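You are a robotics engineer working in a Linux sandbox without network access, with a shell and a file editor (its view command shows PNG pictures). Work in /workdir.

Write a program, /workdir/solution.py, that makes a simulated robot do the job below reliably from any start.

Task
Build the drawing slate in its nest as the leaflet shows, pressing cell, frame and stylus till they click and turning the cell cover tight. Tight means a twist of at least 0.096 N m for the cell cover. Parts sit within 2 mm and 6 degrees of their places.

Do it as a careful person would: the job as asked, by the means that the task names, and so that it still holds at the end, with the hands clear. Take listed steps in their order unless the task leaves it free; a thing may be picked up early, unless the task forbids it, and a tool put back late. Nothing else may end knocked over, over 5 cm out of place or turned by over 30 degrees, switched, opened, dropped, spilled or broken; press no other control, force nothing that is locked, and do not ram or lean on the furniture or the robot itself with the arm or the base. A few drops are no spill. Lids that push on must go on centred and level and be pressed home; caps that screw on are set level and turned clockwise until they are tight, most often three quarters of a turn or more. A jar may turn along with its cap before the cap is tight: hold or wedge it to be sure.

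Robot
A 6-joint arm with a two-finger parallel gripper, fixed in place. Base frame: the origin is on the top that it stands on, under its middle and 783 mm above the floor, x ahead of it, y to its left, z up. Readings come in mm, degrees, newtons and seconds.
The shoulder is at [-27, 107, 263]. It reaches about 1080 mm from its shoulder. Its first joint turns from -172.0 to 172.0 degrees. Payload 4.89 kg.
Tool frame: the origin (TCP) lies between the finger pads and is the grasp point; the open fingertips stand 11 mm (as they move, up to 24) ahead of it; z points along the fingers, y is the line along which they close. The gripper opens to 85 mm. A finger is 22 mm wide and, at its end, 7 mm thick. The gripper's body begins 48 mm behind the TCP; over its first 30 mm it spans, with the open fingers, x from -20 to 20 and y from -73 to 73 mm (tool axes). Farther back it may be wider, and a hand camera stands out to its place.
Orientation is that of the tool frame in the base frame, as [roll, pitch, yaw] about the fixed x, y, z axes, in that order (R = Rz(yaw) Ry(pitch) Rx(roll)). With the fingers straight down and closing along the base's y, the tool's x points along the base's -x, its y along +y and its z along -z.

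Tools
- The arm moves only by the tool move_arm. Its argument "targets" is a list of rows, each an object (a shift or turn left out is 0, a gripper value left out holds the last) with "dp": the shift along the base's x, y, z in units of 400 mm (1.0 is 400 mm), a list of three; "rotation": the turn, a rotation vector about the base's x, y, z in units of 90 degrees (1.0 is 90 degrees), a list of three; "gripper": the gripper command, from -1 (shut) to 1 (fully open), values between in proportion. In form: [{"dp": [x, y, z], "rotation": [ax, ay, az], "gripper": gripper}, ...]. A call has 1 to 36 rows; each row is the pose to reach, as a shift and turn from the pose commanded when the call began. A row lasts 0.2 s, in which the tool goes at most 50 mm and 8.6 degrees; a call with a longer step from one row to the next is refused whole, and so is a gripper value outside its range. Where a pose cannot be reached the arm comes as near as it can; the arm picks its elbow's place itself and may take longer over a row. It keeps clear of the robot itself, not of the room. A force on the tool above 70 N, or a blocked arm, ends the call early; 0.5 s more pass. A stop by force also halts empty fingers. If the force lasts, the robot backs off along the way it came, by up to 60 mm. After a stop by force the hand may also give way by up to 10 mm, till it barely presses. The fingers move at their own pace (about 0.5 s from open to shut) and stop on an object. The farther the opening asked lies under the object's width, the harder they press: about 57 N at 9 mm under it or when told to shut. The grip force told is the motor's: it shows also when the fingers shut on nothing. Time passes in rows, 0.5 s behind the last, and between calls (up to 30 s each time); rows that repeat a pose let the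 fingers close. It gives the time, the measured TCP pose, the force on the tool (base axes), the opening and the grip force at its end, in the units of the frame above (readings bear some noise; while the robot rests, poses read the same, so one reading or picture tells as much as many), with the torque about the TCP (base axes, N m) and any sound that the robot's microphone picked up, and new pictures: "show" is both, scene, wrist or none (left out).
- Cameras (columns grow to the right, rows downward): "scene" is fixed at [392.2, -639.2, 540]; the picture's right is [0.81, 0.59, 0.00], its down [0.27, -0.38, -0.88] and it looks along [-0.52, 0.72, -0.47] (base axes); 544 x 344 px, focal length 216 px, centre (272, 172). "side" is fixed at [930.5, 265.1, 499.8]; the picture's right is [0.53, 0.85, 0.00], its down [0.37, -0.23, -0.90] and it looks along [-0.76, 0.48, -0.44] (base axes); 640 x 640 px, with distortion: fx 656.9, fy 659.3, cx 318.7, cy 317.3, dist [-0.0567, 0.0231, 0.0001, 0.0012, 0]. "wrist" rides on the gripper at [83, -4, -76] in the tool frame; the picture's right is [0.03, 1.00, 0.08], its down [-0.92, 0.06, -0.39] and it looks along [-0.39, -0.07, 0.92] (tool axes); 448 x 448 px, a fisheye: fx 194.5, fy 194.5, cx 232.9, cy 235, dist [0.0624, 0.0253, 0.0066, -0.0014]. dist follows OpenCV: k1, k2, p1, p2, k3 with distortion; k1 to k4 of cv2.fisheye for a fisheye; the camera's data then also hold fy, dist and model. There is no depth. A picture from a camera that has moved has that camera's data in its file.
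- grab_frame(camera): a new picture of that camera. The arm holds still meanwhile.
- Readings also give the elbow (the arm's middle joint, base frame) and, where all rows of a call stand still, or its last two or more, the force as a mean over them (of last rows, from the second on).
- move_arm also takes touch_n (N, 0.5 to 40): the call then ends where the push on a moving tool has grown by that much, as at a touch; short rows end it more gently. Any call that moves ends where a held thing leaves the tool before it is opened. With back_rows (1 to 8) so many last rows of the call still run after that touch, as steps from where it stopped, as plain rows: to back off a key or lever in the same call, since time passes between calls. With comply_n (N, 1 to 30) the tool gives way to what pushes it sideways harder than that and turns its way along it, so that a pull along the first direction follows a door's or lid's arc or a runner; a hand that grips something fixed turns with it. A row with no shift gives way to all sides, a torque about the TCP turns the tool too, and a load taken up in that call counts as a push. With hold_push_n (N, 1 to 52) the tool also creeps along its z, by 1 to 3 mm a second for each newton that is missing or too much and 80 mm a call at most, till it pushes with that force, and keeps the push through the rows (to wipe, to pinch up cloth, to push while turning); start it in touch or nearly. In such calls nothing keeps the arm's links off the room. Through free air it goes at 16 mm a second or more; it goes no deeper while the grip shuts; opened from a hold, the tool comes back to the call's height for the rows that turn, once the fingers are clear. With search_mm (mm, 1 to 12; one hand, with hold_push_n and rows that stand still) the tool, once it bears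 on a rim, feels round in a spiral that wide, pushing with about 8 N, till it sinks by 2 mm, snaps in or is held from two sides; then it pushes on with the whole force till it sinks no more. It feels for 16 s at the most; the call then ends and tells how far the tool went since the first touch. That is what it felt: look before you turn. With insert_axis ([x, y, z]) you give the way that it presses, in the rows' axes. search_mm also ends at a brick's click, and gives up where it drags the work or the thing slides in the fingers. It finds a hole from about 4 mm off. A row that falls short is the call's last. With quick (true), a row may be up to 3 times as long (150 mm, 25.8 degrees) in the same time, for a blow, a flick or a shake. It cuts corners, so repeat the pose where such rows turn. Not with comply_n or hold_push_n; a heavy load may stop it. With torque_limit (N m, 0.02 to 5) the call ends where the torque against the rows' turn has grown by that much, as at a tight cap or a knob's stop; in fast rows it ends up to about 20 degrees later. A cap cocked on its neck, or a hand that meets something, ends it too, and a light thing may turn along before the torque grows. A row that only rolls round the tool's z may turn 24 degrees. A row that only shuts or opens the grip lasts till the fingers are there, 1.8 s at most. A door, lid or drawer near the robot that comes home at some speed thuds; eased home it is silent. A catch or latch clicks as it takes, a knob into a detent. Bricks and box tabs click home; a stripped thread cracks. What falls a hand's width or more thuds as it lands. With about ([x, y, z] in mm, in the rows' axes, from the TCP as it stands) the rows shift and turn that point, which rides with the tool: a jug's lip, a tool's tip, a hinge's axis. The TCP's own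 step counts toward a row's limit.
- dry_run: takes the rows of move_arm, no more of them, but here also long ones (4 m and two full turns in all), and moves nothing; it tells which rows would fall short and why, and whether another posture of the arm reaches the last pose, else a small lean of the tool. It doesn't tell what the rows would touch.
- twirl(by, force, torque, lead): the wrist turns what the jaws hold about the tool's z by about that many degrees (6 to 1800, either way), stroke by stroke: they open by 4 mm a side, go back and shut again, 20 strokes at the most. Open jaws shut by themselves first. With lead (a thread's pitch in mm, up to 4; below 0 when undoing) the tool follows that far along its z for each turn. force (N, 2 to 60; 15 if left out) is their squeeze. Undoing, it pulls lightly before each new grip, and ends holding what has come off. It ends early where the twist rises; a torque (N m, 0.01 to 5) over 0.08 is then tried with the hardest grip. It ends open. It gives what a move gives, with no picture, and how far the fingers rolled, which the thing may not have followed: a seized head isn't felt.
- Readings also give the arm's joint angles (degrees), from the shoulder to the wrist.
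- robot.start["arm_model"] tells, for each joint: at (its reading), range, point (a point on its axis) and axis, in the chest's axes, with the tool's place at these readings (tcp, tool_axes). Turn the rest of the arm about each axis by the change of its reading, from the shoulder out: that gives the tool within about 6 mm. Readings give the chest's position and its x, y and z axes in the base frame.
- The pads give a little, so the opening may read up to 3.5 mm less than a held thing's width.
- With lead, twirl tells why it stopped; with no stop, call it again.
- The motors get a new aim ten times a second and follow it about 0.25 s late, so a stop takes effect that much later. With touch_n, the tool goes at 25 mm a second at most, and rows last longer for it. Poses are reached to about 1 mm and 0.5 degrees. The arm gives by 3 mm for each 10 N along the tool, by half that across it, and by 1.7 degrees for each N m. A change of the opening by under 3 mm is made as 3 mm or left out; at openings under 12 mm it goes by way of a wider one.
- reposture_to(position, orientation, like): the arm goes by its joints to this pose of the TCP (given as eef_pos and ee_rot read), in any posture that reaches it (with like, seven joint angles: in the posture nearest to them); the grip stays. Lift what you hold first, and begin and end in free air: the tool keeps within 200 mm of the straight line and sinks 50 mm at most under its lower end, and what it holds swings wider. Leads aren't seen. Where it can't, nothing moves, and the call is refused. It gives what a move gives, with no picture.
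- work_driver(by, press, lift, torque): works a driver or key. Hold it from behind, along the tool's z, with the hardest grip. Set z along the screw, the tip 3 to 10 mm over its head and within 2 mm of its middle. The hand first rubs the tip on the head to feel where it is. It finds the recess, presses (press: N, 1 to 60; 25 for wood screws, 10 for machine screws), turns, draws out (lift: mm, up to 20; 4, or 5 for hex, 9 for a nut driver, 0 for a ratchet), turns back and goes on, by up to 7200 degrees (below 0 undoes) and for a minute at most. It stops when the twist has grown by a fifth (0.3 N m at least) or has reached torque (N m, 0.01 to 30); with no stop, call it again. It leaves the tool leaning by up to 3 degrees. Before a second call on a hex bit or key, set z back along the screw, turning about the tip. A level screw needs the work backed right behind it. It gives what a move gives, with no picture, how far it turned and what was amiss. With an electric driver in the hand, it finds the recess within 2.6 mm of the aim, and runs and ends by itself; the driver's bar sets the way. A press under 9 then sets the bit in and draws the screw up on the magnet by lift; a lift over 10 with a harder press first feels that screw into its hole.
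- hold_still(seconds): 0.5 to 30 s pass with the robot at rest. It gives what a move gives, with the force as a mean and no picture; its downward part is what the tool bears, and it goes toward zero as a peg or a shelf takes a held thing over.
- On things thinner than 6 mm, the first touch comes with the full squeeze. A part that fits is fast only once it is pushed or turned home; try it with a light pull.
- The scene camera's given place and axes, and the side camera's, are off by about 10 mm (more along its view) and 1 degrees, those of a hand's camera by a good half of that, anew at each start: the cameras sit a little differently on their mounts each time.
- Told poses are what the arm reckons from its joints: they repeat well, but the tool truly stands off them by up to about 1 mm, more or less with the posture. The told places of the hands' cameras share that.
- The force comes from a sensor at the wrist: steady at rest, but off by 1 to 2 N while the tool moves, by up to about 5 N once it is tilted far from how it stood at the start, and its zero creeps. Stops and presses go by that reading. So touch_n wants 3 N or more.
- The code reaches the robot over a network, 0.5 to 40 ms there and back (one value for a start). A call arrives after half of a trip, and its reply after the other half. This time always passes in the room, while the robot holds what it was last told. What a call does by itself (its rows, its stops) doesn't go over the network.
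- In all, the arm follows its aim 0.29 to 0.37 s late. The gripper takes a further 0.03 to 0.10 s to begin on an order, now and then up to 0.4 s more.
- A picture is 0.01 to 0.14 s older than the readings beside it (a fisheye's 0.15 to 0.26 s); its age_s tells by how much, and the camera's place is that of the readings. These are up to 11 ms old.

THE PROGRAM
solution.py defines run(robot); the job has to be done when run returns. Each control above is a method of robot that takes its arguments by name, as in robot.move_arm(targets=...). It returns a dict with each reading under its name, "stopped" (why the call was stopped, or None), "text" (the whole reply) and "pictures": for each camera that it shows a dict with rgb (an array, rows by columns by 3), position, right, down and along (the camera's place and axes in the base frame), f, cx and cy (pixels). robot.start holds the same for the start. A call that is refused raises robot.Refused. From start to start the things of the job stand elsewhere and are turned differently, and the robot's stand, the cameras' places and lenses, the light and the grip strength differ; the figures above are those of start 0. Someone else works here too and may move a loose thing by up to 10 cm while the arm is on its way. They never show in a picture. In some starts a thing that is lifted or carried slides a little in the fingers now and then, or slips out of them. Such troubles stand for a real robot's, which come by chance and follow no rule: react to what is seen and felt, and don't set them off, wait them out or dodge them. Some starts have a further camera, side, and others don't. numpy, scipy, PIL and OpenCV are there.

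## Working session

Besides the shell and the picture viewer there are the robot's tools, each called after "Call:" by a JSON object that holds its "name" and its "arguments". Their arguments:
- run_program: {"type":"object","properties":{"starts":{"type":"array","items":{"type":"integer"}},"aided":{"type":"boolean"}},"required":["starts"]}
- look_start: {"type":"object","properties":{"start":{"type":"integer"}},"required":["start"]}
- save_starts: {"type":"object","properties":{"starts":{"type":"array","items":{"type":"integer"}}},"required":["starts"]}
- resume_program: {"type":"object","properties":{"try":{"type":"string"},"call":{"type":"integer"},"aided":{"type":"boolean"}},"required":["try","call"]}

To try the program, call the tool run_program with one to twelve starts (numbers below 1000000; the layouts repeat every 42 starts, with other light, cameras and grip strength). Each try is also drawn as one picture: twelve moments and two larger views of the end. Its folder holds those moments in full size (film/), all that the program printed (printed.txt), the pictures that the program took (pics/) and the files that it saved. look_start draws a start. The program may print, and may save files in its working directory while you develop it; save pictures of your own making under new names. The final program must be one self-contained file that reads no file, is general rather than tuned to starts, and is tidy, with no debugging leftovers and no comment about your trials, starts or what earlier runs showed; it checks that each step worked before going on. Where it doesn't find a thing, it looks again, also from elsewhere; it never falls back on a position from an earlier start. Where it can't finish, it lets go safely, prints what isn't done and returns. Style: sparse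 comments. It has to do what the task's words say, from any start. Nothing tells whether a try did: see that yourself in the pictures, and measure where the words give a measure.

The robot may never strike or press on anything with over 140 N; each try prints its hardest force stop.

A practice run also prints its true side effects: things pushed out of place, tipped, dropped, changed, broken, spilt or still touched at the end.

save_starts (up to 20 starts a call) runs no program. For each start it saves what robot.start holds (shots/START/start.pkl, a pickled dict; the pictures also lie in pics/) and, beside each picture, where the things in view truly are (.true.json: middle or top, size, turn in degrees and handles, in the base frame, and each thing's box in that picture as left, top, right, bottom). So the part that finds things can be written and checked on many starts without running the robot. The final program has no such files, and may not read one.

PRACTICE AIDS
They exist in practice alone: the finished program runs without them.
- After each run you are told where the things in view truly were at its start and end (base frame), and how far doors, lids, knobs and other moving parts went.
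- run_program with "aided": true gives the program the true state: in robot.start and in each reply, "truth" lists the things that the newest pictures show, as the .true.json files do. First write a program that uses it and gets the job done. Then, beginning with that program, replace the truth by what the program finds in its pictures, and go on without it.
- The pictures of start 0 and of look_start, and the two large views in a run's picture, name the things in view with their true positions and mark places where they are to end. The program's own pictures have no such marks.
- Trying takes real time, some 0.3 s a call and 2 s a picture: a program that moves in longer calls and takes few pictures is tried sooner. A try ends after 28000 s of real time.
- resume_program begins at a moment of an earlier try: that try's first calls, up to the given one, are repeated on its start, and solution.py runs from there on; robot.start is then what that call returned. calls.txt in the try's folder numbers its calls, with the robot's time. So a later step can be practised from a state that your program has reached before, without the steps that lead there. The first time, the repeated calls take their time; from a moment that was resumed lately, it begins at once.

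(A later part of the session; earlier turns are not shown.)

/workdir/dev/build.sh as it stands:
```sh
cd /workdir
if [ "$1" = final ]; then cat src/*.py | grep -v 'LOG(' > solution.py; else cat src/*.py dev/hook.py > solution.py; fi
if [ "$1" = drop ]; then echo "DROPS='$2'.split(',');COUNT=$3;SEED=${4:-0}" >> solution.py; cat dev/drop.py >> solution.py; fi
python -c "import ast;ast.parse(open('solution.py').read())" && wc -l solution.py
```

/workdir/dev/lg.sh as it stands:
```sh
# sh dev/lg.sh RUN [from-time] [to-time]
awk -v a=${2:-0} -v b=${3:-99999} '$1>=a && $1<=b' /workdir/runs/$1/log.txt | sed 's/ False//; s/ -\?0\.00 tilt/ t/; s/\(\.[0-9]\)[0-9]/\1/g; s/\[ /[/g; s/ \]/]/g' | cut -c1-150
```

```bash
cd /workdir && cat src/c_arm.py src/d1_bench.py
```

```text
# ---------------------------------------------------------------- arm

class Arm:
    """Moves the tool, keeping track of the commanded pose that the rows refer to."""

    def __init__(self, robot):
        self.robot, self.reply = robot, robot.start
        self.aim = self.pose
        self.mount, self.balance = Pose(), 1.0
        self.room = lambda points: np.full(len(points), np.inf)
        self.exits = lambda point: []
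        model = robot.start["arm_model"]
        point, axis = np.array(model["point"], float), np.array(model["axis"], float)
        self.shoulder = point[0] + robot.start["chest position"]
        self.offset = (point[6] - point[0]) @ axis[1]
        self.span = sum(np.linalg.norm(np.cross(point[b] - point[a], axis[1])) for a, b in ((1, 3), (3, 4)))
        self.wrist = abs((point[6] - point[4]) @ axis[5])
        self.hand = abs((model["tcp"] - point[5]) @ axis[6])
        camera = robot.start["pictures"]["wrist"]
        self.eye = self.pose.inv()(camera["position"])
        housing = self.pose.inv()(camera["position"] - 14 * np.array(camera["along"]))
        self.balls = np.array([[0, 0, z, 39] for z in range(-100, -290, -20)] + [[*housing, 28], [50, 0, -105, 18]]
                              + [[-50, y, z, 11] for y in (-7, 7) for z in (-85, -97, -108)]
                              + [[0, y, -62, 24] for y in (-15, 15)], float)
        lens = corners(range(-21, 22, 3), range(-21, 22, 3), [2]) @ [camera[axis] for axis in ("right", "down", "along")]
        self.underside = np.r_[self.pose.inv()(camera["position"] + lens), corners(range(-60, -35, 3), range(-15, 16, 3), [-74])]
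        self.load = np.zeros((0, 4))
        self.sounds = ""

    @property
    def pose(self):
        return tool_pose(self.reply)

    @property
    def gap(self):
        return self.reply["finger_gap"]

    @property
    def tip(self):
        """Height of the fingertips' lowest corner."""
        return self.pose(corners((-11, 11), [0], [tip_length(self.gap)]))[:, 2].min()

    def bearing(self, p):
        """Angle of the first joint that brings the wrist over p."""
        v = np.asarray(p) - self.shoulder
        return heading(v) - np.degrees(np.arcsin(min(1.0, self.offset / np.hypot(*v[:2]))))

    def posture(self, pose):
        """Spare reach (mm) and the last joint's angle at a pose."""
        along = pose.R[:, 2]
        centre = pose.p - self.hand * along
        out, side, _ = turn([0, 0, self.bearing(centre)]).T
        link = unit(np.cross(along, side))
        arm = centre - self.wrist * link - self.shoulder
        roll = np.degrees(np.arctan2(np.cross(pose.R[:, 0], link) @ along, -pose.R[:, 0] @ link))
        stretch = np.hypot(arm @ out, arm[2])
        return min(self.span - stretch, stretch - 190), roll

    def clearance(self, pose, gap):
        finger = np.linspace([0, 42 + gap / 10, -62, 23], [0, gap / 2 + 3, tip_length(gap) - 7, 13], 5)
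        finger[-1, 3] = 4
        balls = np.r_[self.balls, self.load, finger, finger * [1, -1, 1, 1]]
        return np.min(self.room(pose(balls[:, :3])) - balls[:, 3]) - 5

    def strain(self, pose, gap=0.0, rises=(0,)):
        """Grows as a pose, or one so far above it, nears the arm's limits or the leaflet; infinite beyond them."""
        spare, roll = self.posture(pose)
        margins = np.array([spare - 8, 168 - abs(roll), 2 * min(self.clearance(pose.shifted(rise * UP), gap) for rise in rises)])
        return np.inf if margins.min() < 0 else np.maximum(0, 20 - margins).sum() / 3 + abs(roll) / 60

    def allows(self, pose, gap=0.0, rises=(0,)):
        return self.strain(pose, gap, rises) < np.inf

    def line(self, a, b, step=45.0, spin=8.0):
        """Poses from a to b, rolling the way that the last joint's range permits."""
        def split(pose):
            lean = swing(-UP, pose.R[:, 2])
            roll = wrap(heading(-turn(-lean) @ pose.R[:, 0]) - self.bearing(pose.p))
            return np.r_[pose.p, lean, roll + self.bearing(pose.p)]
        a, b = split(a), split(b)
        count = max(1, int(np.ceil(max(np.linalg.norm((b - a)[:3]) / step, np.linalg.norm((b - a)[3:]) * 1.1 / spin))))
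        return [Pose(x[:3], turn(x[3:6]) @ down(x[6])) for x in np.linspace(a, b, count + 1)[1:]]

    def follow(self, poses, gap=None, **options):
        """Runs the poses as rows; tells why the arm stopped early, if it did."""
        for first in range(0, len(poses), 36):
            part = poses[first:first + 36]
            rows = [{"dp": ((q.p - self.aim.p) / 400).tolist(),
                     "rotation": (turn_of(q.R @ self.aim.R.T) / 90).tolist()} for q in part]
            if gap is not None:
                rows = [dict(row, gripper=float(np.clip(gap / 42.5 - 1, -1, 1))) for row in rows]
            self.reply = self.robot.move_arm(targets=rows, **options)
            self.sounds += str(self.reply.get("heard", ""))
            short = [line for line in self.reply["text"].splitlines() if "out of reach" in line]
            stopped = self.reply["stopped"] or " ".join(short)
            self.aim = self.pose if stopped else part[-1]
            if "left the tool" in stopped and len(self.load):
                raise Trouble("it slipped out of the fingers")
            if stopped:
                return stopped
        return ""

    def through(self, poses, gap=None, step=45.0):
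        """Moves through free air."""
        rows = [q for a, b in zip([self.aim] + poses, poses) for q in self.line(a, b, step)]
        stopped = self.follow(rows + rows[-1:] * 2, gap)
        if np.linalg.norm(self.pose.p - self.aim.p) > 1.3 or np.linalg.norm(turn_of(self.pose.R @ self.aim.R.T)) > 1:
            self.aim = self.pose
        if stopped:
            raise Trouble(stopped)

    def travel(self, goal, level, gap=None):
        """Goes up to the level, over to the goal round the leaflet, and down."""
        start, end = (q.shifted(UP * max(0.0, level - q.p[2])) for q in (self.aim, goal))
        narrow, wide = sorted((self.gap, self.gap if gap is None else gap))
        if wide > narrow + 2 and start.p[2] > self.aim.p[2] + 1:
            self.through([start])

        def margin(route, gap=narrow):
            rows = [q for a, b in zip(route, route[1:]) for q in self.line(a, b, 15, 10)]
            return min(0.0, *(min(self.clearance(q, gap), self.posture(q)[0] - 4) for q in rows))
        if margin([start, end, goal], wide) == 0:
            return self.through([start, end, goal], gap)
        ways = [(start.p, end.p), (start.p, start.p), (end.p, end.p)]
        ways += itertools.product([start.p] + self.exits(start.p), [end.p] + self.exits(end.p))
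        route = max(([start, Pose(a, start.R), Pose(b, end.R), end] for a, b in ways), key=margin)
        if margin(route + [goal]) < margin([start, start]) - 6:
            raise Trouble("there is no way for the arm")
        self.through(route, gap if gap == narrow else None)
        self.through([end, end, goal], gap)

    def settle(self, goal, gap=None):
        """Comes to a pose closely; the joints ignore tiny steps, so each try starts from a little way off."""
        for count, angle in enumerate((90, 270, 45, 225, 135, 315, 0, 180)):
            aside = goal.shifted(turn([0, 0, self.bearing(goal.p) + angle]) @ [2, 0, 3])
            self.through([aside, aside, goal], gap, 20)
            if np.linalg.norm((goal.p - self.pose.p)[:2]) < 0.3 + 0.05 * count:
                break

    def shift(self, by, step=20.0, **options):
        return self.follow(self.line(self.aim, self.aim.shifted(by), step), **options)

    def feel(self, depth, step=1.2, up=UP):
        """Sinks slowly; tells whether it met something. The sensor is noisy on the move, so an early touch has to repeat."""
        end = self.aim.p @ up - depth
        touched = self.shift(-depth * up, step, touch_n=3.5)
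        if touched and self.aim.p @ up > end + 5:
            touched = self.shift((end - self.aim.p @ up) * up, step, touch_n=3.5)
        return bool(touched)

    def sink(self, goal, up=UP):
        """Feels its way down to just the goal's height; tells whether it met something."""
        for _ in range(3):
            short = (self.pose.p - goal.p) @ up
            if short > 0.3 and self.feel(short, 1.5, up):
                return True
        return False

    def jaws(self, gap):
        self.follow([self.aim] * 3, gap)

    def push(self, force, poses=None, **options):
        """Bears down with a force; the commanded pose then lies deeper than the tool by the arm's give."""
        stopped = self.follow(poses or [self.aim] * 6, hold_push_n=force, **options)
        along = self.aim.R[:, 2]
        self.aim = self.aim.shifted(along * ((self.pose.p - self.aim.p) @ along - 0.29 * (self.reply["ft_force"] @ along)))
        return stopped

    def look(self):
        picture = self.robot.grab_frame(camera="wrist")["pictures"]["wrist"]
        return View(picture, self.pose, self.gap, self.mount, self.balance)


# ---------------------------------------------------------------- the bench and where things are on it

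def box_distance(points, half):
    """Signed distance from a box about the origin."""
    beyond = abs(points) - half
    return np.linalg.norm(np.maximum(beyond, 0), axis=-1) + np.minimum(beyond.max(-1), 0)


@dataclass(eq=False)
class Sighting:
    part: Part
    pose: Pose
    views: list = None

    def distance(self, points, axes=3):
        half = self.part.size / 2
        return box_distance((self.pose.inv()(points) - half * UP)[..., :axes], half[:axes]).min()

    @property
    def outline(self):
        return self.pose(self.part.shape.edges[::3, 0])

    def bareness(self, view):
        """The share of its top's place where the blue back, the green board or a dark hole shows instead."""
        spots = np.vstack([circle(20) * size / 20 for size in (0.3, 0.55, 0.7)])
        red, green, blue = view.sample(view.project(self.pose(np.c_[spots, np.ones(len(spots))] * self.part.size))).T
        return np.mean((np.maximum(green, blue) > 1.15 * red + 3) | (red < 120 * bool(self.part.colour)))


class Bench:
    """Finds the nest, the leaflet and the loose parts with the hand camera."""

    def __init__(self, arm):
        self.arm = arm
        self.leads, self.seated, self.posts, self.strayed, self.surveys = {}, [], [], set(), 0
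        self.slate = self.find_nest()
        arm.room, arm.exits = self.room_unseen, self.exits
        views = self.study_nest()
        self.parts = make_parts(self.scale)
        self.survey(views)

    @property
    def level(self):
        return self.slate.p[2] + 60

    def find_nest(self):
        arm = self.arm
        ahead = arm.bearing(arm.pose.p)
        for bearing in np.clip(ahead + np.array([0, 40, -40, 80, -80]), -165, 165):
            over = arm.shoulder * [1, 1, 0] + turn([0, 0, bearing]) @ [560, arm.offset, 330]
            with suppress(Trouble):
                arm.travel(Pose(over, down(bearing) @ turn([0, -15, 0])), 330)
                slate = spot_nest(arm.look())
                if slate:
                    return slate
        raise Trouble("the nest was not found")

    def room_unseen(self, points):
        """Distance from all the space beyond the nest's far end, where the leaflet stands."""
        x, y, z = self.slate.inv()(points).T
        return np.max([95 - x, (0.5 * z - 110 - y) * 0.89, z - 285], 0)

    def exits(self, point):
        """Places to back away to from the leaflet."""
        x, y, z = self.slate.inv()(point)
        return list(self.slate([(min(x, -50), y, z), (-100, -140, z), (x - 40, min(y, -190), z)]))

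    def study_nest(self):
        arm = self.arm

        def view(x, y, height, yaw):
            R = down(self.slate.yaw + yaw)
            pose = Pose(self.slate([x, y, height]) - R @ arm.eye * [1, 1, 0], R)
            arm.travel(pose.shifted(min(0, arm.clearance(pose, 85)) * self.slate.R[:, 0]), self.level + 10, 85)
            return arm.look()
        views = [view(-40, -10, 120, 0)]
        arm.balance, self.slate = white_balance(views[0]), spot_nest(views[0]) or self.slate
        views += [view(0, 30, 60, -90), view(-60, 0, 60, 0), view(0, -30, 60, 90)]
        self.slate, k, _ = calibrate(views, self.slate)
        arm.travel(Pose(self.slate([-18 * k, 26 * k, 46]), down(self.slate.yaw)), self.level, 0)
        if not arm.feel(42, 1.8):
            raise Trouble("the slate's back was not felt where it was seen")
        arm.push(3)
        rise = arm.tip - FLOOR * k - self.slate.p[2]
        self.slate, arm.mount.p = self.slate.shifted(rise * UP), arm.mount.p + rise * views[0].told.R[2]
        views += [view(-28, 78, 42, -70), view(-45, 0, 42, 0), view(-28, -78, 42, 70)]
        self.slate, self.scale, match = calibrate(views, self.slate, level_known=True)
        if match < 0.3:
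            raise Trouble("the slate's back was not made out")
        return views

    def look_at(self, point, height, above=1.0, yaws=range(-165, 166, 15)):
        """A picture with the camera above a point (1) or with the fingers above it (0), as nearly as the room allows."""
        arm, options = self.arm, []
        bearing = arm.bearing(point)
        out, side, _ = turn([0, 0, bearing]).T
        for yaw, lean, short in itertools.product(yaws, (0, 10, 20, 30), (0, 25, -40, 60, -100, 120)):
            R = turn(-lean * side) @ down(bearing + yaw)
            over = point - short * out - R @ (above * arm.eye + (1 - above) * 30 * UP)
            pose = Pose([*over[:2], self.slate.p[2] + height], R)
            options.append((lean / 3 + abs(short) / 3 + np.linalg.norm(turn_of(R @ arm.aim.R.T)) / 60 + arm.strain(pose, 85), pose))
        for cost, pose in sorted(options, key=lambda option: option[0])[:60:12]:
            if cost < np.inf:
                with suppress(Trouble):
                    arm.travel(pose, self.level, 85)
                    return arm.look()
        raise Trouble("a place could not be looked at")

    def survey(self, nest_views=()):
        """Looks the bench over and notes where each part may be; each round looks from other places."""
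        step = np.array([-45, 35, 0]) * (0, 1, -1)[self.surveys % 3]
        self.surveys += 1
        views = []
        for place in ((-10, 30), (-190, 30), (-350, 20), (-330, -140), (-130, -150), (20, -160), (170, -180)):
            with suppress(Trouble):
                views.append(self.look_at(self.slate([*place, 0] + step), 115))
        if nest_views:
            corner, _ = search([*nest_views, *views], LEAFLET, [self.slate @ spun(a, (118, -85, -8)) for a in range(-8, 9, 2)], 30, 2)
            self.to_leaflet = (corner @ Pose(R=turn([-28, 0, 0]))).inv()
            self.arm.room = lambda points: box_distance(self.to_leaflet(points) - [230, 2, 160], [230, 5, 165])
        for name, part in self.parts.items():
            hits = [(score - np.linalg.norm((pose.p - view.pose.p)[:2]) / 2500, pose) for view in views if self.wanted(name)
                    for guise in self.looks(name) for score, pose in spot(view, guise, self.slate.p[2], self.free)]
            self.leads[name] = []
            for _, pose in sorted(hits, key=lambda hit: -hit[0]):
                if all(np.linalg.norm(pose.p - lead.pose.p) > 25 for lead in self.leads[name]):
                    self.leads[name].append(Sighting(part, pose))
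            del self.leads[name][5:]

    def wanted(self, name):
        return (2 if name == "magnet" else 1) - sum(seen.part.name == name for seen in self.seated)

    def looks(self, name):
        return [self.parts[name]] + (guises(self.parts[name]) if name in self.strayed else [])

    def others(self, seen):
        """The other loose parts, each where it most likely lies."""
        return [lead for name, leads in self.leads.items() for lead in leads[name == seen.part.name:self.wanted(name)]]

    def free(self, part, eye, points):
        """Where a loose part may be seen: not in the leaflet's drawings, on the belt, or in what only looks like it."""
        a, b = self.to_leaflet(eye), self.to_leaflet(points)
        crossing = a + (b - a) * a[1] / (a[1] - b[..., 1:2] + 1e-9)
        free = (a[1] * b[..., 1] > 0) | (crossing[..., 0] < 0) | (crossing[..., 2] < 0)
        eye, points = self.slate.inv()(eye), self.slate.inv()(points)

        def ground(z):
            return (eye + (points - eye) * (z - eye[2]) / (points[..., 2:] - eye[2]))[..., :2]
        for seen in self.seated:
            if seen.part.name in ("magnet", "cell") and not part.shape.tone.any():
                top = self.slate.inv()(seen.pose(5 * UP))
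                free &= np.linalg.norm(ground(top[2]) - top[:2], axis=-1) > seen.part.size[0] / 2 + 4
        for z in (-8, 2) if part.colour in (is_orange, is_yellow) else ():
            beyond = (abs(ground(z)) - self.parts["frame"].size[:2] / 2).max(-1)
            free &= (beyond < 0) | (beyond > 23)
        return free & (points[..., 1] < 150 + part.size[0] / 2) & (points[..., 1] > -290)

    def inspect(self, part, near):
        """Looks closely for a part about a point and measures it."""
        height = 45 + part.size[0] / 4
        for _ in range(2):
            top = self.look_at(near, height)
            hits = []
            for level in (near[2], *(self.slate.p[2] + np.array([6, -7]))):
                hits += [(score - np.linalg.norm((pose.p - near)[:2]) / 300, pose)
                         for score, pose in spot(top, part, level, self.free) if score > part.fair]
            if part.name == "magnet":
                cell = self.parts["cell"]
                crosses = [pose.p for score, pose in spot(top, cell, near[2], self.free) if score > cell.fair + 0.05]
                hits = [hit for hit in hits if all(np.linalg.norm((hit[1].p - p)[:2]) > 12 for p in crosses)]
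            if not hits:
                return None
            rough = max(hits, key=lambda hit: hit[0])[1]
            near, off = rough.p, np.linalg.norm((rough.p - near)[:2])
            if off < 25:
                break
        views = [top, self.look_at(near, height, above=0)]
        posture, pose, match = measure(views, part, rough)
        if match.min() < 0.45 and match.max() > part.sure:
            now = heading(-self.arm.pose.R[:, 0]) - self.arm.bearing(near)
            with suppress(Trouble):
                views.append(self.look_at(near, height, 0, [yaw for yaw in range(-165, 166, 15) if abs(wrap(yaw - now)) > 65]))
                posture, pose, match = measure(views, part, rough)
        LOG("inspect", part.name, self.slate.inv()(pose.p), wrap(pose.yaw - self.slate.yaw), pose.tilt, match, bool(posture.body), sight=Sighting(posture, pose, views))
        second, best = np.sort(match)[-2:]
        credible = 0.35 * second + 0.65 * best > part.sure and second > 0.15 and pose.p[2] > self.slate.p[2] - 14
        return Sighting(posture, pose, views) if credible else None

    def find(self, name):
        for again in range(4):
            if again:
                self.survey()
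            leads = self.leads[name]
            while leads:
                near = leads.pop(0).pose.p
                for seen in filter(None, (self.inspect(guise, near) for guise in self.looks(name))):
                    leads.insert(0, seen)
                    x, y, z = self.slate.inv()(seen.pose.p)
                    if (x < -110 or y < -80) and 3 < z < 8.5 and seen.pose.tilt < 3:
                        self.posts += [seen.pose(self.scale * outline @ np.eye(2, 3)) for outline in SUPPORTS.get(name, [])]
                    return seen
            if again:
                self.strayed.add(name)
        raise Missing(f"the {name} was not found")

    def trays(self, seen):
        """Points of the pale parts trays that lie round a part."""
        view, level = seen.views[0], self.slate.p[2] - 2.3
        plan = Plan(view, Pose([*seen.pose.p[:2], level]), seen.part.size[0] + 70, 0.35)
        pale = np.uint8(is_grey(plan.rgb) & (plan.rgb.min(-1) > 115) & plan.clear)
        own = cv2.convexHull(np.int32(plan.cells(view.on_level(view.project(seen.outline), level))))
        cv2.polylines(cv2.fillConvexPoly(pale, own, 0), [own], True, 0, 8)
        return plan.points[cv2.morphologyEx(pale, cv2.MORPH_OPEN, disc(3)) > 0]

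    def relief(self, seen):
        """All else on the bench, as a function that tells how deep points reach into it and into a margin round it."""
        k, to_map = self.scale, (self.slate @ Pose([-560, -340, 0])).inv()
        back = self.parts["frame"].size[:2]
        flats = [(outline * k, z * k) for outline, z in RELIEF] + [(oblong(*back + 40), -2), (oblong(*back + 10), 1.7)]
        flats = [self.slate(np.c_[outline, np.full(len(outline), z)]) for outline, z in flats] + self.posts
        for thing in self.others(seen) + self.seated:
            points = thing.part.shape.edges[:, 0]
            levels = np.round(points[:, 2])
            flats += [thing.pose(points[levels == z]) + (0 if thing.views else 6) * UP for z in np.unique(levels)]
        ground = min(-2.3, to_map(seen.outline)[:, 2].min(), to_map(seen.pose.p)[2])
        heights = np.full((1200, 1900), ground, np.float32)

        def cells(points):
            x, y, _ = np.int32(2 * to_map(points).T + 0.5)
            return np.clip(y, 0, 1199), np.clip(x, 0, 1899)
        if seen.views:
            heights[cells(self.trays(seen))] = -2.3
        for flat in sorted(map(to_map, flats), key=lambda flat: flat[:, 2].max()):
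            cv2.fillConvexPoly(heights, cv2.convexHull(np.int32(np.round(2 * flat[:, :2]))), flat[:, 2].max())
        heights = np.dstack([heights, cv2.dilate(heights, disc(3))])

        def depths(points):
            slope = -2 * self.arm.room(points)[:, None] - (6, 2)
            return np.maximum(slope, heights[cells(points)] - to_map(points)[:, 2:]).max(0)
        return depths
```

```bash
cd /workdir && cat src/d2_job.py
```

```text
# ---------------------------------------------------------------- choosing a grip

@dataclass
class Move:
    """A way to take a part to a goal; hold is the tool's pose in the part's frame."""
    cost: float
    hold: Pose
    width: float
    spare: float
    goal: Pose = None


def holds(part, leans):
    asides = (0, -5, 5, -10, 10) if part.name == "slider" else (0, -6, 6) if not part.period else (0,)
    for grip, flip, lean, aside in itertools.product(part.grips, (0, 180), leans, asides):
        shift = np.clip(0.6 * lean, -8, 8) + aside
        if abs(shift) <= max(8, asides[-1]):
            R = down(grip.yaw + flip) @ turn([0, lean, 0])
            rise = max(0, 11 * abs(R[2, 0]) - 0.6)
            middle = grip.at + rise * UP + shift * down(grip.yaw + flip)[:, 0]
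            lost = max(0, rise - shift * R[2, 0])
            cost = grip.cost + abs(lean) / 2 + 1.5 * abs(shift) + 2 * abs(aside) + 6 * lost + 20 * max(0, lost - grip.spare)
            yield Move(cost, Pose(middle - R[:, 2] * tip_length(grip.width), R), grip.width, max(0, grip.spare - lost))


@lru_cache
def finger_points(width, play):
    """The undersides of the fingers as they close on that width from so much farther out."""
    reach = np.arange(0.5, play + 17, 1.3)
    rise = np.interp(reach - play, (7, 7.1, 13, 17), (0, 3.5, 7, 25))
    return np.array([(x, side * (width / 2 + y), tip_length(width) - z)
                     for x in np.linspace(-11, 11, 15) for side in (-1, 1) for y, z in zip(reach, rise)])


def clutter(view, tool, width):
    """How uneven the picture is where the fingers would come down."""
    steps = []
    for side in (-1, 1):
        spots = corners(np.linspace(-12, 12, 13), side * (width / 2 + np.linspace(3, 13, 6)), [tip_length(width)])
        colours = view.sample(view.project(tool(spots))).reshape(13, 6, 3)
        steps += [np.linalg.norm(np.diff(colours, axis=axis), axis=-1).ravel() for axis in (0, 1)]
    return np.clip(np.concatenate(steps) / 30 - 0.5, 0, 1).mean()


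# ---------------------------------------------------------------- the job

@dataclass
class Step:
    name: str
    carrier: str   # the part that its seat is on
    seat: tuple
    depth: float   # the height from which it enters the seat
    slack: float   # how far above the seat it may be let go
    top: float     # the height at which the fingers feel it
    clicks: bool = False


STEPS = [Step("magnet", "back", (-40, 0, FLOOR), 3, 4, 5),
         Step("magnet", "back", (4, 0, FLOOR), 3, 4, 5),
         Step("board", "back", (53, 0, 7.1), 5.6, 2.7, 4.6),
         Step("cell", "board", (0, 15.5, 1.6), 3, 5.6, 3.2, True),
         Step("slider", "back", (16, -37.8, FLOOR), 8, 3.5, 17),
         Step("key", "board", (0, -18.2, 1.6), 4, 2.0, 12.6),
         Step("screen", "back", (-18, 0, 8.9), 5, 1.8, 4),
         Step("frame", "back", (0, 0, 9.5), 11, 3.6, 6.7, True),
         Step("cover", "frame", (53, 15.5, 4.6), 4, 4.0, 13.6),
         Step("stylus", "frame", (-18, 36, 7.7), 7, 4.0, 8, True)]
TIGHT = 1.5 * 0.096  # N m, with a margin for the sensor
POKES = [(0, 0), (1.2, 0), (-1.2, 0), (0, 1.1), (0, -1.1), (2.5, 0), (-2.5, 0)]


class Job:
    def __init__(self, robot):
        self.arm = Arm(robot)
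        self.bench, self.taken_from, self.blocked = None, None, []
        self.todo, self.done = list(STEPS), []

    def build(self):
        self.bench = Bench(self.arm)
        for _ in range(len(STEPS) + 6):
            self.bench.seated.append(self.install(self.todo[0]))
            self.done.append(self.todo.pop(0))
            if not self.todo or self.todo[0].name in ("screen", "frame"):
                self.review()
            if not self.todo:
                return
        raise Missing("parts keep leaving their seats")

    def seat(self, step):
        bench = self.bench
        carrier = next((seen.pose for seen in bench.seated if seen.part.name == step.carrier), bench.slate)
        return carrier @ Pose(np.multiply(step.seat, bench.scale))

    def review(self):
        """Looks whether the loose-fitting parts still sit in place, and takes up again the steps of those that don't."""
        bench = self.bench
        view = bench.look_at(bench.slate([30, -20, 0]), 55)
        for step, seen in list(zip(self.done, bench.seated)):
            if step.name in ("magnet", "slider", "key", "screen") and seen.bareness(view) > 0.15:
                LOG("TROUBLE", step.name, "gone from its seat", seen.bareness(view))
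                self.done.remove(step)
                bench.seated.remove(seen)
                bench.leads[step.name].insert(0, seen)
                self.todo = sorted(self.todo + [step], key=STEPS.index)

    def install(self, step):
        """Gets a part home, whatever comes between; gives it as it then sits."""
        goal, trouble = self.seat(step), "it could not be held the right way"
        self.arm.sounds, self.regrips, self.doubts, self.threaded = "", 0, 0, False
        for _ in range(14):
            try:
                if self.bring(step, goal):
                    self.doubts += 1
                    seen = self.finish(step, goal)
                    self.bench.leads[step.name].pop(0)
                    return replace(seen, pose=spun(seen.pose.yaw, [*seen.pose.p[:2], goal.p[2]]))
            except Trouble as error:
                LOG("TROUBLE", step.name, str(error)[:150])
                trouble = error
                self.bench.strayed.add(step.name)
                self.let_go()
        raise Missing(f"the {step.name} would not go in: {trouble}")

    def bring(self, step, goal):
        """Puts the part on its seat, or else makes one move toward that; tells which."""
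        seen = self.lead = self.uncovered(step.name)
        may_be_upturned = step.name in self.bench.strayed & {"cell", "cover"} and not self.caught(step)
        if may_be_upturned and max(unevenness(view, seen.pose) for view in seen.views) < 0.035:
            self.turn_over(seen)
            return False
        if self.on_seat(step, seen, goal) and (self.doubts < 2 or self.caught(step)):
            return True
        self.doubts = 0
        if seen.part.body:
            self.stand_up(seen)
            return False

        def seating(seen):
            goals = [(0, goal @ spun(yaw)) for yaw in range(0, 360, seen.part.period or 15)]
            return self.choose(seen, goals, 6 if step.name in ("magnet", "cell") else 30, max(0.0, step.slack - 1.2))
        move = seating(seen)
        if move.cost > 30:
            stops = [(extra + 10 + 25 * self.regrips + seating(Sighting(seen.part, pose)).cost, pose) for extra, pose in self.stops(seen)]
            detour = self.choose(seen, stops)
            if detour.cost <= move.cost:
                self.regrips += 1
                self.shelve(seen, detour)
                return False
        self.pick(seen, move)
        self.insert(seen.part, move, step)
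        return True

    def uncovered(self, name):
        """Finds a part, first moving away what lies on it."""
        bench = self.bench
        seen = bench.find(name)
        for other in bench.others(seen):
            if other.part.name in ("frame", "stylus") and other.distance(seen.outline, 2) < 4:
                other = bench.find(other.part.name)
                if other.distance(seen.outline, 2) < -3:
                    self.shelve(other, self.choose(other, self.clearings(other, (0, -20, 20))))
                    return bench.find(name)
        return seen

    def rest(self, yaw, ahead=0.0):
        """A bare spot on the back's floor, or later on the screen, for changing the grip."""
        place = (-18, 0, 12.9) if any(step.name == "screen" for step in self.done) else (-18, 24, FLOOR)
        return self.bench.slate @ spun(yaw, np.multiply(place, self.bench.scale) + [0, ahead, 0])

    def stops(self, seen):
        """Where a part may be set down on its way, to be taken anew, each with its cost."""
        if seen.part.size[0] < 22:
            return [(0, self.rest(yaw)) for yaw in range(0, 360, 30)]
        turns = [(10, seen.pose @ spun(yaw)) for yaw in (-25, -15, 15, 25) if seen.part.period]
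        return turns + [(cost + 30, pose) for cost, pose in self.clearings(seen, (-60, -35, 35, 60))[:12]]

    def clearings(self, seen, turns):
        """Places beside the nest to set a part down, the nearer and roomier the cheaper."""
        bench, goals = self.bench, []
        for x, y, yaw in itertools.product(range(-420, -130, 12), range(-150, 90, 12), turns):
            there = Sighting(seen.part, spun(seen.pose.yaw + yaw, bench.slate([x, y, 8])))
            outline = there.outline
            room = min([other.distance(outline, 2) for other in bench.others(seen)]
                       + [there.distance(other.pose.p, 2) for other in bench.others(seen)]
                       + [-box_distance(bench.slate.inv()(outline)[:, :2] - [-300, -30], [200, 175]).max()])
            goals.append((np.linalg.norm(there.pose.p - seen.pose.p) / 10 + 3 * max(0, 20 - room), there.pose))
        return sorted(goals, key=lambda goal: goal[0])[:40]

    def choose(self, seen, goals, most_lean=42, drop=0.0):
        """The best grip that serves both where the part lies and so far above one of the goals."""
        arm, depths = self.arm, self.bench.relief(seen)

        def cost_at(tool, width, play, spare):
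            cost = arm.strain(tool, width + 4 * play, (0, 35))
            if cost == np.inf or depths(tool(arm.underside))[1] > -3:
                return np.inf
            deep = depths(tool(finger_points(width, play)))
            return cost + np.interp(deep, (0, spare, spare + 1, spare + 10), (0, 3 * spare, 40, 70)) @ (1, 0.25) if deep[0] < 16 else np.inf
        moves = list(holds(seen.part, range(-most_lean, most_lean + 1, 6)))
        for move in moves:
            tool = seen.pose @ move.hold
            move.cost += cost_at(tool, move.width, 4, move.spare)
            if move.cost < np.inf and seen.views:
                move.cost += 40 * clutter(seen.views[0], tool, move.width)
                move.cost += 25 * sum(np.linalg.norm(q.p - tool.p) < 7 and abs(q.R[:, 1] @ tool.R[:, 1]) > 0.8 for q in self.blocked)
        best = replace(moves[0], cost=np.inf)
        for move in sorted(moves, key=lambda move: move.cost):
            for extra, goal in goals:
                if move.cost + extra + 1 < best.cost:
                    cost = move.cost + extra + cost_at(goal.shifted(drop * UP) @ move.hold, move.width, 2.5, 0.6)
                    if cost < best.cost:
                        best = replace(move, cost=cost, goal=goal)
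        return best

    def pick(self, seen, move):
        """Takes a part, and corrects the move's hold to how it truly sits in the fingers."""
        arm, part, pose = self.arm, seen.part, seen.pose
        if not move.goal:
            raise Missing(f"the {part.name} is out of reach")
        LOG("choose", move.cost, move.width, move.hold.p, "lean", 180 - move.hold.tilt, "yaw", wrap((move.goal @ move.hold).yaw + 180 - self.bench.slate.yaw))
        lowest = move.hold(corners((-11, 11), [0], [tip_length(move.width)]))[:, 2].min()
        across = (pose @ move.hold).R[:, 1]
        above, up = part.size[2] - lowest + 5 + pose.tilt / 6, unit(UP - across * across[2])
        arm.travel((pose @ move.hold).shifted((above + 6) * up), self.bench.level, move.width + 16)
        views = seen.views + [arm.look()]
        pose, match = refine(views, part.shape, pose, (1, 1, pose.tilt > 1, 2))
        pose = levelled(part, pose)
        LOG("pre", pose.p - seen.pose.p, match, sight=Sighting(part, pose, views))
        if match[-1] < 0.2:
            raise Trouble(f"the {part.name} is no longer there")
        tool = pose @ move.hold
        arm.settle(tool.shifted(above * up), move.width + 8)
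        lies_flat = part.name in self.bench.strayed and part.size[2] < 6
        if arm.sink(tool.shifted(-2.5 * lies_flat * up), up):
            LOG("touched", (arm.pose.p - tool.p) @ up)
            if (arm.pose.p - tool.p) @ up > move.spare + 1.8:
                self.blocked.append(tool)
                raise Trouble(f"something is in the way beside the {part.name}")
            arm.push(3)
            arm.push(3, gap=move.width - 4)
        else:
            arm.jaws(move.width - 4)
        off = tool.inv()(arm.pose.p) * [1, 0, 1]
        LOG("grip", off, arm.gap - move.width, arm.reply["grasp_force"], shot=1)
        if abs(arm.gap - move.width) > 2.5:
            self.blocked.append(tool)
            raise Trouble(f"the {part.name} was not gripped")
        move.hold, self.taken_from = move.hold @ Pose(off), arm.pose
        body = corners((-0.5, 0, 0.5), (-0.5, 0, 0.5), [0.5]) * part.size
        arm.load = np.c_[move.hold.inv()(body), np.zeros(len(body))]
        self.lead = seen
        arm.through([arm.aim.shifted(12 * up)], step=5)

    def insert(self, part, move, step):
        """Lowers the held part into its seat, feeling about for it if need be, and lets go."""
        arm, tool = self.arm, move.goal @ move.hold
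        above = step.depth + 6
        arm.travel(tool.shifted((above + 5) * UP), self.bench.level + (15 if part.name == "frame" else 0))
        LOG("carried", arm.gap - move.width, shot=1)

        def poke(x, y):
            arm.settle(tool.shifted(tool.R @ [x, y, 0] * [1, 1, 0] + above * UP))
            slid = sag(arm.look(), part, arm.pose @ move.hold.inv())
            arm.feel(above + 3, 1.0)
            LOG("poke", x, y, tool.inv()(arm.pose.p), "slid", slid)
            return arm.pose.p[2] - tool.p[2] - slid
        heights = []
        for x, y in POKES:
            heights.append(poke(x, y))
            if heights[-1] < step.slack or np.ptp(heights) > 1.3:
                break
        if heights[-1] > step.slack and heights[-1] > max(heights) - 1.3:
            poke(*POKES[np.argmin(heights + 0.15 * np.arange(len(heights)))])
        self.release(move)

    def release(self, move):
        arm = self.arm
        arm.jaws(move.width + 5)
        self.lead.pose, self.taken_from, arm.load = move.goal, None, arm.load[:0]
        arm.through([arm.aim.shifted(16 * UP)], step=5)

    def shelve(self, seen, move):
        """Sets a part down for the while."""
        self.pick(seen, move)
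        self.arm.travel((move.goal @ move.hold).shifted(12 * UP), self.bench.level + 15)
        self.arm.feel(32, 1.5)
        LOG("shelved", self.arm.pose.p - (move.goal @ move.hold).p, shot=1)
        self.release(move)

    def stand_up(self, seen):
        """Lays a fallen key or slider on the bare spot with its top to the front, or tips it upright from there."""
        bench, part, pose = self.bench, seen.part, seen.pose
        resting = np.linalg.norm(pose.p - self.rest(0).p) < 6
        views = seen.views
        if resting:
            views = [bench.look_at(pose.p, 36, yaws=[yaw]) for yaw in range(-100, 101, 20)]
        votes = [chamfer_vote(view, part, refine([view], part.shape, pose, (1, 0, 0, 2))[0]) for view in views]
        LOG("votes", np.array(votes), sight=Sighting(part, pose, views))
        if sum(votes) < 0:
            pose = seen.pose = pose @ spun(180)
        body = pose @ part.body
        way = heading(body.R[:, 2])
        if not resting or abs(wrap(way - bench.slate.yaw + 90)) > 25:
            goals = [(abs(yaw) / 2, self.rest(yaw - 90 + pose.yaw - way)) for yaw in (0, -15, 15, -60, 60, -120, 120, 180)]
            return self.shelve(seen, self.choose(seen, goals))
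        length, width = bench.parts[part.name].size[2], abs(np.cross(UP, part.body.R[:, 2])) @ part.size
        self.tip(seen, way, pose.p + (min(12.3, 0.83 * length) - length / 2) * body.R[:, 2] + 0.3 * UP, width, body.p)

    def turn_over(self, seen):
        """Lays an upturned cell aslant on a magnet, or a cover on the screen, or tips it past its balance from there."""
        slate, R, cell = self.bench.slate, seen.pose.R, seen.part.name == "cell"
        prop = self.seat(STEPS[1])((0, 12, 5)) if cell else self.rest(0)(4.5 * UP)
        middle = seen.pose((1.6 if cell else 4.6) * UP)

        def skew(R):
            return np.hypot(*R[:2, 2]) - R[:, 2] @ slate.R[:, 1]
        if np.linalg.norm((middle - prop)[:2]) > (4 if cell else 10) or skew(R) > 0.15:
            turns = turn(np.outer(range(0, 360, 15), UP)) @ R
            return self.shelve(seen, self.choose(seen, [(150 * skew(R), Pose(prop, R)) for R in turns]))
        corner = [*middle[:2], max(self.rest(0).p[2] + 0.8, middle[2] - 6)] + slate.R[:, 1]
        self.tip(seen, slate.yaw - 90, corner, seen.part.size[0], middle + slate.R @ [0, 14, 6], 90 if seen.pose.tilt > 14 else 102)

    def tip(self, seen, way, corner, width, foot, angle=90):
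        """Pinches a part with the fingers' corners, raises the side that points that way, and sets it on its foot."""
        R = down(way) @ turn([0, 55, 0])
        tool = Pose(corner + R @ [11, 0, -tip_length(width)], R)
        turned = Pose(self.rest(0, 6).p, down(self.bench.slate.yaw + 90) @ turn([0, 55 - angle, 0]) @ R.T) @ Pose(-foot)
        self.shelve(seen, Move(0, seen.pose.inv() @ tool, width, 1.5, turned @ seen.pose))

    def finish(self, step, goal):
        """Checks by eye that the part is on its seat, drives it home, and checks by touch that it is down."""
        seen = self.check(step, goal)
        if not seen:
            raise Trouble(f"the {step.name} is off its seat")
        home = Pose([*seen.pose.p[:2], goal.p[2]], goal.R)
        if step.name == "cover":
            self.tighten(home.p, seen.pose.yaw)
        self.press(step, home)
        if step.name in ("board", "frame"):
            seen = self.check(step, goal) or seen
        return seen

    def caught(self, step):
        """Whether the part has clicked or threaded in, and so is not to be pulled off again."""
        return self.threaded or step.clicks and "snap" in self.arm.sounds

    def on_seat(self, step, seen, goal):
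        """Whether a part lies on its seat, as far as the eye can tell."""
        off, period = goal.inv() @ seen.pose, seen.part.period
        LOG("CHECK", step.name, off.p, off.yaw, off.tilt) if np.linalg.norm(off.p) < 20 else 0
        if self.caught(step):
            return np.linalg.norm(off.p[:2]) < 5
        askew = seen.part.body or off.tilt > 15 or period and abs(wrap(off.yaw, period)) > 5.5
        return not askew and np.linalg.norm(off.p[:2]) < 2.6 and -3.5 < off.p[2] < step.depth + 1.5

    def check(self, step, goal):
        seen = self.bench.inspect(self.bench.parts[step.name].seated(), goal.p)
        return seen if seen and self.on_seat(step, seen, goal) else None

    def press(self, step, goal):
        arm, k = self.arm, self.bench.scale
        gap, x, y = np.multiply({"frame": (64, -6, 0), "board": (0, 0, -18.2)}.get(step.name, (0, 0, 0)), k)
        top = goal([x, y, step.top * k])
        tools = [Pose(top + (tip_length(gap) + 8) * UP, down(goal.yaw + yaw)) for yaw in range(0, 360, 180 if gap else 5)]
        arm.travel(min(tools, key=lambda q: (arm.strain(q, gap, (-8, 16)), -arm.clearance(q, gap))), self.bench.level, gap)
        arm.feel(11)
        arm.push(3)
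        LOG("press", step.name, arm.tip - top[2])
        if step.name == "magnet" and arm.tip > top[2] + 1.1:
            arm.push(9, search_mm=2.5)
        for force in (8, 14, 20, 27, 34, 42, 50) if step.clicks else ():
            if "snap" not in arm.sounds:
                arm.push(force, **({"search_mm": 2.5} if (step.name, force) == ("cell", 34) else {}))
                LOG("push", force, arm.tip - top[2], arm.sounds)
        for _ in range(1 + step.clicks):
            arm.push(3)
        height = arm.tip - top[2]
        LOG("HEIGHT", step.name, height, arm.sounds)
        arm.shift(12 * UP)
        if abs(height) > 1.2 or step.clicks and "snap" not in arm.sounds and height > 0.6:
            raise Trouble(f"the {step.name} is not down on its seat")

    def arc(self, axis):
        """The poses of a clockwise stroke about the cover, leaning as far as the leaflet makes it needful."""
        arm, arcs = self.arm, []
        for lean in (0, -3, -6, -9, -12, -16, 5):
            R = down(arm.bearing(axis)) @ turn([0, lean, 0])
            hold = Pose((6.8 * self.bench.scale + 10 * abs(R[2, 0])) * UP - R[:, 2] * tip_length(15), R)
            poses = [spun(yaw, axis) @ hold for yaw in np.arange(150, -151, -1.5)]
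            for allowed, run in itertools.groupby(poses, lambda q: arm.allows(q, 30, (0, 12))):
                run = list(run)
                spare = max(0, len(run) - 125) // 2
                arcs.append((allowed * min(len(run), 90) - abs(lean), run[spare:spare + 125]))
        return max(arcs, key=lambda arc: arc[0])[1]

    def tighten(self, axis, fin):
        """Turns the cover by the faces or the ends of its fin, stroke by stroke, till it is tight."""
        arm, arc = self.arm, self.arc(axis)
        for count in range(12):
            stroke = list(itertools.dropwhile(lambda q: abs(wrap(q.yaw - fin, 90)) > 0.8, arc))
            if len(stroke) < 6:
                raise Missing("there is no room to turn the cover")
            width = self.bench.scale * (4.7 if abs(wrap(stroke[0].yaw - fin, 180)) < 45 else 25)
            arm.travel(stroke[0].shifted(12 * UP), -np.inf if count else self.bench.level, width + 9)
            arm.settle(arm.aim)
            if arm.feel(min(12, 10.5 + count / 2), 1.5) and arm.pose.p[2] > stroke[0].p[2] + 4:
                raise Trouble("the fingers did not get round the cover's fin")
            zero = arm.reply["moment"][2]
            arm.jaws(width - 7)
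            LOG("stroke", len(stroke), 180 - stroke[0].tilt, width, arm.gap - width, arm.reply["ft_force"], arm.reply["moment"][2] * 10, zero * 10)
            tight = self.screw(stroke[1:], zero)
            LOG("turned", wrap(stroke[0].yaw - arm.pose.yaw), arm.tip - axis[2], arm.reply["moment"][2] * 10, arm.sounds)
            fin += arm.pose.yaw - stroke[0].yaw
            self.threaded = True
            arm.follow([arm.pose] * 2)
            arm.jaws(width + 9)
            arm.shift((stroke[0].p[2] + 12 - arm.aim.p[2]) * UP, 5)
            if tight:
                return
        raise Trouble("the cover's thread did not take")

    def screw(self, stroke, zero):
        """Runs a stroke, briskly while the cover turns freely and else step by step; tells whether it came tight."""
        arm, twists = self.arm, []
        while stroke and sum(twists[-3:]) < 3 * TIGHT:
            if len(twists) >= 3 and max(twists[-2:]) < 0.06:
                arm.push(4, stroke[:1] * 2 + stroke[:-1:2] + stroke[-1:], torque_limit=0.1)
                reached = np.argmin([abs(wrap(q.yaw - arm.pose.yaw)) for q in stroke])
                stroke, twists = stroke[reached + 1:], []
                LOG("brisk", len(stroke), arm.reply["moment"][2] * 10)
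            else:
                q = stroke.pop(0)
                arm.follow([Pose([*q.p[:2], arm.aim.p[2]], q.R)] * 3)
                twists.append(arm.reply["moment"][2] - zero)
                LOG("twist", twists[-1] * 10)
                if twists[-1] > 2 * TIGHT:
                    return True
        return sum(twists[-3:]) >= 3 * TIGHT

    def let_go(self):
        """Puts back what is held, opens the fingers and lifts them clear."""
        arm = self.arm
        if self.taken_from:
            if "left the tool" in arm.reply["text"] or arm.reply["grasp_force"] < 3:
                self.lead.pose = Pose([*arm.pose.p[:2], self.bench.slate.p[2]])
            else:
                with suppress(Trouble):
                    arm.travel(self.taken_from.shifted(8 * UP), self.bench.level)
                arm.feel(arm.tip - self.bench.slate.p[2] + 10, 1.5)
        self.taken_from, arm.load = None, arm.load[:0]
        arm.jaws(arm.gap + 6)
        if self.bench:
            arm.shift(max(0.0, self.bench.level - arm.pose.p[2]) * UP, 8)

    def withdraw(self):
        self.let_go()
        if self.bench:
            with suppress(Trouble):
                self.bench.look_at(self.bench.slate([-60, -20, 0]), 140)


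def run(robot):
    job = Job(robot)
    try:
        job.build()
    except (Trouble, Missing, robot.Refused) as error:
        print(f"Stopped: {error}. Not done: {', '.join(step.name for step in job.todo)}.")
    job.withdraw()
```

```bash
cd /workdir && cat runs/046_start43/printed.txt | head; sh dev/lg.sh 046_start43 0 2000 | cut -c1-170 | tail -30; cat dev/hook.py; cat dev/sum.py
```

```text
troubles 0
  855 #3 inspect screen [-87.4 -7.7 4.2] 0.0 15.8 [0.9 0.8] | err [0.4 0.2 -1.1] -0.3 tilt 16
  855 #3 choose 5.6 54.1 [0. 0. 18.3] lean 0.0 yaw 0.0
  857 #4 pre [0.1 -0.0 0.2] [0.8 0.9 0.9] | err [0.5 0.1 -0.8] -0.3 tilt 16
  870 #5 grip [0.2 0. 1.5] 0.1 19.3 | hand [-0.1 0.4 -6.1] 0 tilt 16
  874 #6 carried 0.1 | hand [-0.3 0.2 -5.8] 0 tilt 0
  882 #7 poke 0 0 [-0.8 -0.4 -2.9] slid 0.5
  898 #8 poke 1.2 0 [0.9 -0.3 -2.9] slid 0.0
  906 #9 poke -1.2 0 [-0.9 0.0 0.3] slid 0.0
  918 #11 inspect screen [-16.2 -0.2 7.9] 0.3 0.5 [0.9 0.9] | err [0.7 -0.1 -0.3] -0.1 tilt 0
  918 #11 CHECK screen [0.6 -0.2 -0.4] 0.3 0.5
  924 #11 press screen -0.0
  926 #11 HEIGHT screen -0.0 


# ---- dev hook
import pickle,traceback
np.set_printoptions(suppress=True,precision=2,linewidth=200)
NAMES=dict(magnet='round magnet',cell='coin cell',cover='cell cover',key='erase key',slider='lock slider',stylus='stylus',board='slate circuit board',screen='screen panel',frame='slate frame')
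_L=[];_T=[];_S=[];_J=[]
def _look(self):
    r=self.robot.grab_frame(camera='wrist'); pic=r['pictures']['wrist']
    _L.append(dict(tag='',pic=pic,p=self.pose.p,R=self.pose.R,gap=self.gap,truth=r.get('truth'),mount=(self.mount.p.copy(),self.mount.R.copy()),balance=self.balance))
    v=View(pic,self.pose,self.gap,self.mount,self.balance); v.i=len(_L)-1
    return v
Arm.look=_look
def LOG(*a,sight=None,shot=0):
    job=_J[0]; arm=job.arm; a=list(a)
    if shot and arm.robot.start.get('truth'): 
        arm.look(); n=job.holding; _L[-1]['tag']=n+':'+a[0]
        T=[t for t in _L[-1]['truth'] if t['name']==NAMES[n]]
        if T:
            t=min(T,key=lambda t:np.linalg.norm(t['centre']-arm.pose.p)); a+=['| hand',arm.pose.inv()(t['centre'])-[0,0,tip_length(arm.gap)],round(wrap(t['yaw']-arm.pose.yaw)),'tilt',t['tilt']]
    if sight:
        _S.append(dict(tag=a[0],name=sight.part.name,p=sight.pose.p,R=sight.pose.R,size=sight.part.size,views=[v.i for v in sight.views]))
        T=[t for t in _L[-1]['truth'] or [] if t['name']==NAMES[sight.part.name]]
        if T:
            c=sight.pose(UP*sight.part.size[2]*(1 if sight.part.name=='frame' else .5)); t=min(T,key=lambda t:np.linalg.norm(t['centre']-c))
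            a+=['| err',c-t['centre'],wrap(sight.pose.yaw-t['yaw'],sight.part.period or 1e-3),'tilt',t['tilt']]
    _T.append(f"{arm.reply['time']:5.0f} #{len(_L)-1} "+' '.join(f'{x:.2f}' if isinstance(x,float) else ' '.join(str(x).split()) for x in a))
_B=[]
def _pk(s): return dict(name=s.part.name,body=None if not s.part.body else s.part.body.R,p=s.pose.p,R=s.pose.R,views=s.views and [getattr(v,'i',v) for v in s.views])
_unc=Job.uncovered
def _u(self,name):
    seen=_unc(self,name); b=self.bench
    _B.append(dict(t=self.arm.reply['time'],seen=_pk(seen),leads={n:[_pk(s) for s in l] for n,l in b.leads.items()},seated=[_pk(s) for s in b.seated],posts=list(b.posts),leaf=(b.to_leaflet.p,b.to_leaflet.R)))
    return seen
Job.uncovered=_u
_pick=Job.pick
def _p(self,seen,*a): self.holding=seen.part.name; return _pick(self,seen,*a)
Job.pick=_p
_init=Job.__init__
def _i(self,robot): _init(self,robot); _J.append(self)
Job.__init__=_i
_C=[]
class _Spy:
    def __init__(s,r): s.r=r
    def __getattr__(s,n): return getattr(s.r,n)
    def move_arm(s,**k):
        r=s.r.move_arm(**k); T=k.pop('targets')
        _C.append(dict({n:r.get(n) for n in ('time','eef_pos','ee_rot','ft_force','moment','finger_gap','grasp_force','stopped','heard','text')},n=len(T),last=T[-1],opt=k))
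        return r
_run=run
def run(robot):
    try: _run(_Spy(robot))
    except Exception: _T.append(traceback.format_exc()); print(traceback.format_exc()[-500:])
    b=_J[0].bench
    if b: _L[0]['S']=(b.slate.p,b.slate.R,b.scale)
    pickle.dump(dict(L=_L,S=_S,C=_C,B=_B),open('log.pkl','wb')); open('log.txt','w').write('\n'.join(_T)+'\n')
    print('troubles',sum('TROUBLE' in t for t in _T))
# python dev/sum.py PREFIX : one-glance verdict of aided runs
from geo import *
SEAT={'slate circuit board':(53,0,9.4,360),'coin cell':(53,15.5,10.3,0),'lock slider':(16,-37.8,10.95,180),'erase key':(53,-18.2,15,0),'screen panel':(-18,0,10.9,180),'slate frame':(0,0,16,360),'cell cover':(53,15.5,20.9,0),'stylus':(-18,36,21.2,360)}
for f in sorted(glob.glob(f'runs/{sys.argv[1]}*/log.pkl')):
    r=f.split('/')[1]; V,S,k=runlog(r); L=open(f'runs/{r}/log.txt').read().splitlines(); T={}; first={}
    for v in V:
        for t in v.truth: T[t['name']]=t; first.setdefault(t['name'],t)
    bad=[]
    if 'slate back' in T:
        b=T['slate back']; B=spun(b['yaw'],b['centre'])@Pose([0,0,-6.5*k])
        for n,(x,y,z,per) in SEAT.items():
            t=T[n]; d=B.inv()(t['centre'])-np.multiply((x,y,z),k)
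            if np.linalg.norm(d)>2 or per and abs(wrap(t['yaw']-b['yaw'],per))>4 or t['tilt']>3 and n!='stylus': bad.append((n,d.round(1).tolist(),t['tilt']))
        for n in ('slate leaflet','slate back'):
            if n in T and np.linalg.norm(np.subtract(T[n]['centre'],first[n]['centre']))>1.8: bad.append((n,'moved',np.subtract(T[n]['centre'],first[n]['centre']).tolist()))
    W=[l.split() for l in L if len(l.split())>2]
    C=pickle.load(open(f,'rb'))['C']
    print(r,'snaps',sum(w[2]=='HEIGHT' and 'snap' in w[-1] for w in W),'twist',[w[3] for w in W if w[2]=='twist'][-1:],'repokes',sum(w[2]=='poke' and w[3:5]!=['0','0'] for w in W),'slid',[w[0]+':'+w[-1] for w in W if w[2]=='poke' and w[-2]=='slid' and float(w[-1])>1.9],
      'cost',[w[0]+':'+w[3][:-3] for w in W if w[2]=='choose' and float(w[3])>25],'Fmax',round(max(np.linalg.norm(c['ft_force']) for c in C)),bad or 'ok')
    for l in L:
        if 'TROUBLE' in l or 'Error' in l: print('   ',l[:100].replace('TROUBLE ',''))
```

```bash
cd /workdir && sh dev/build.sh
```

```text
1640 solution.py
```

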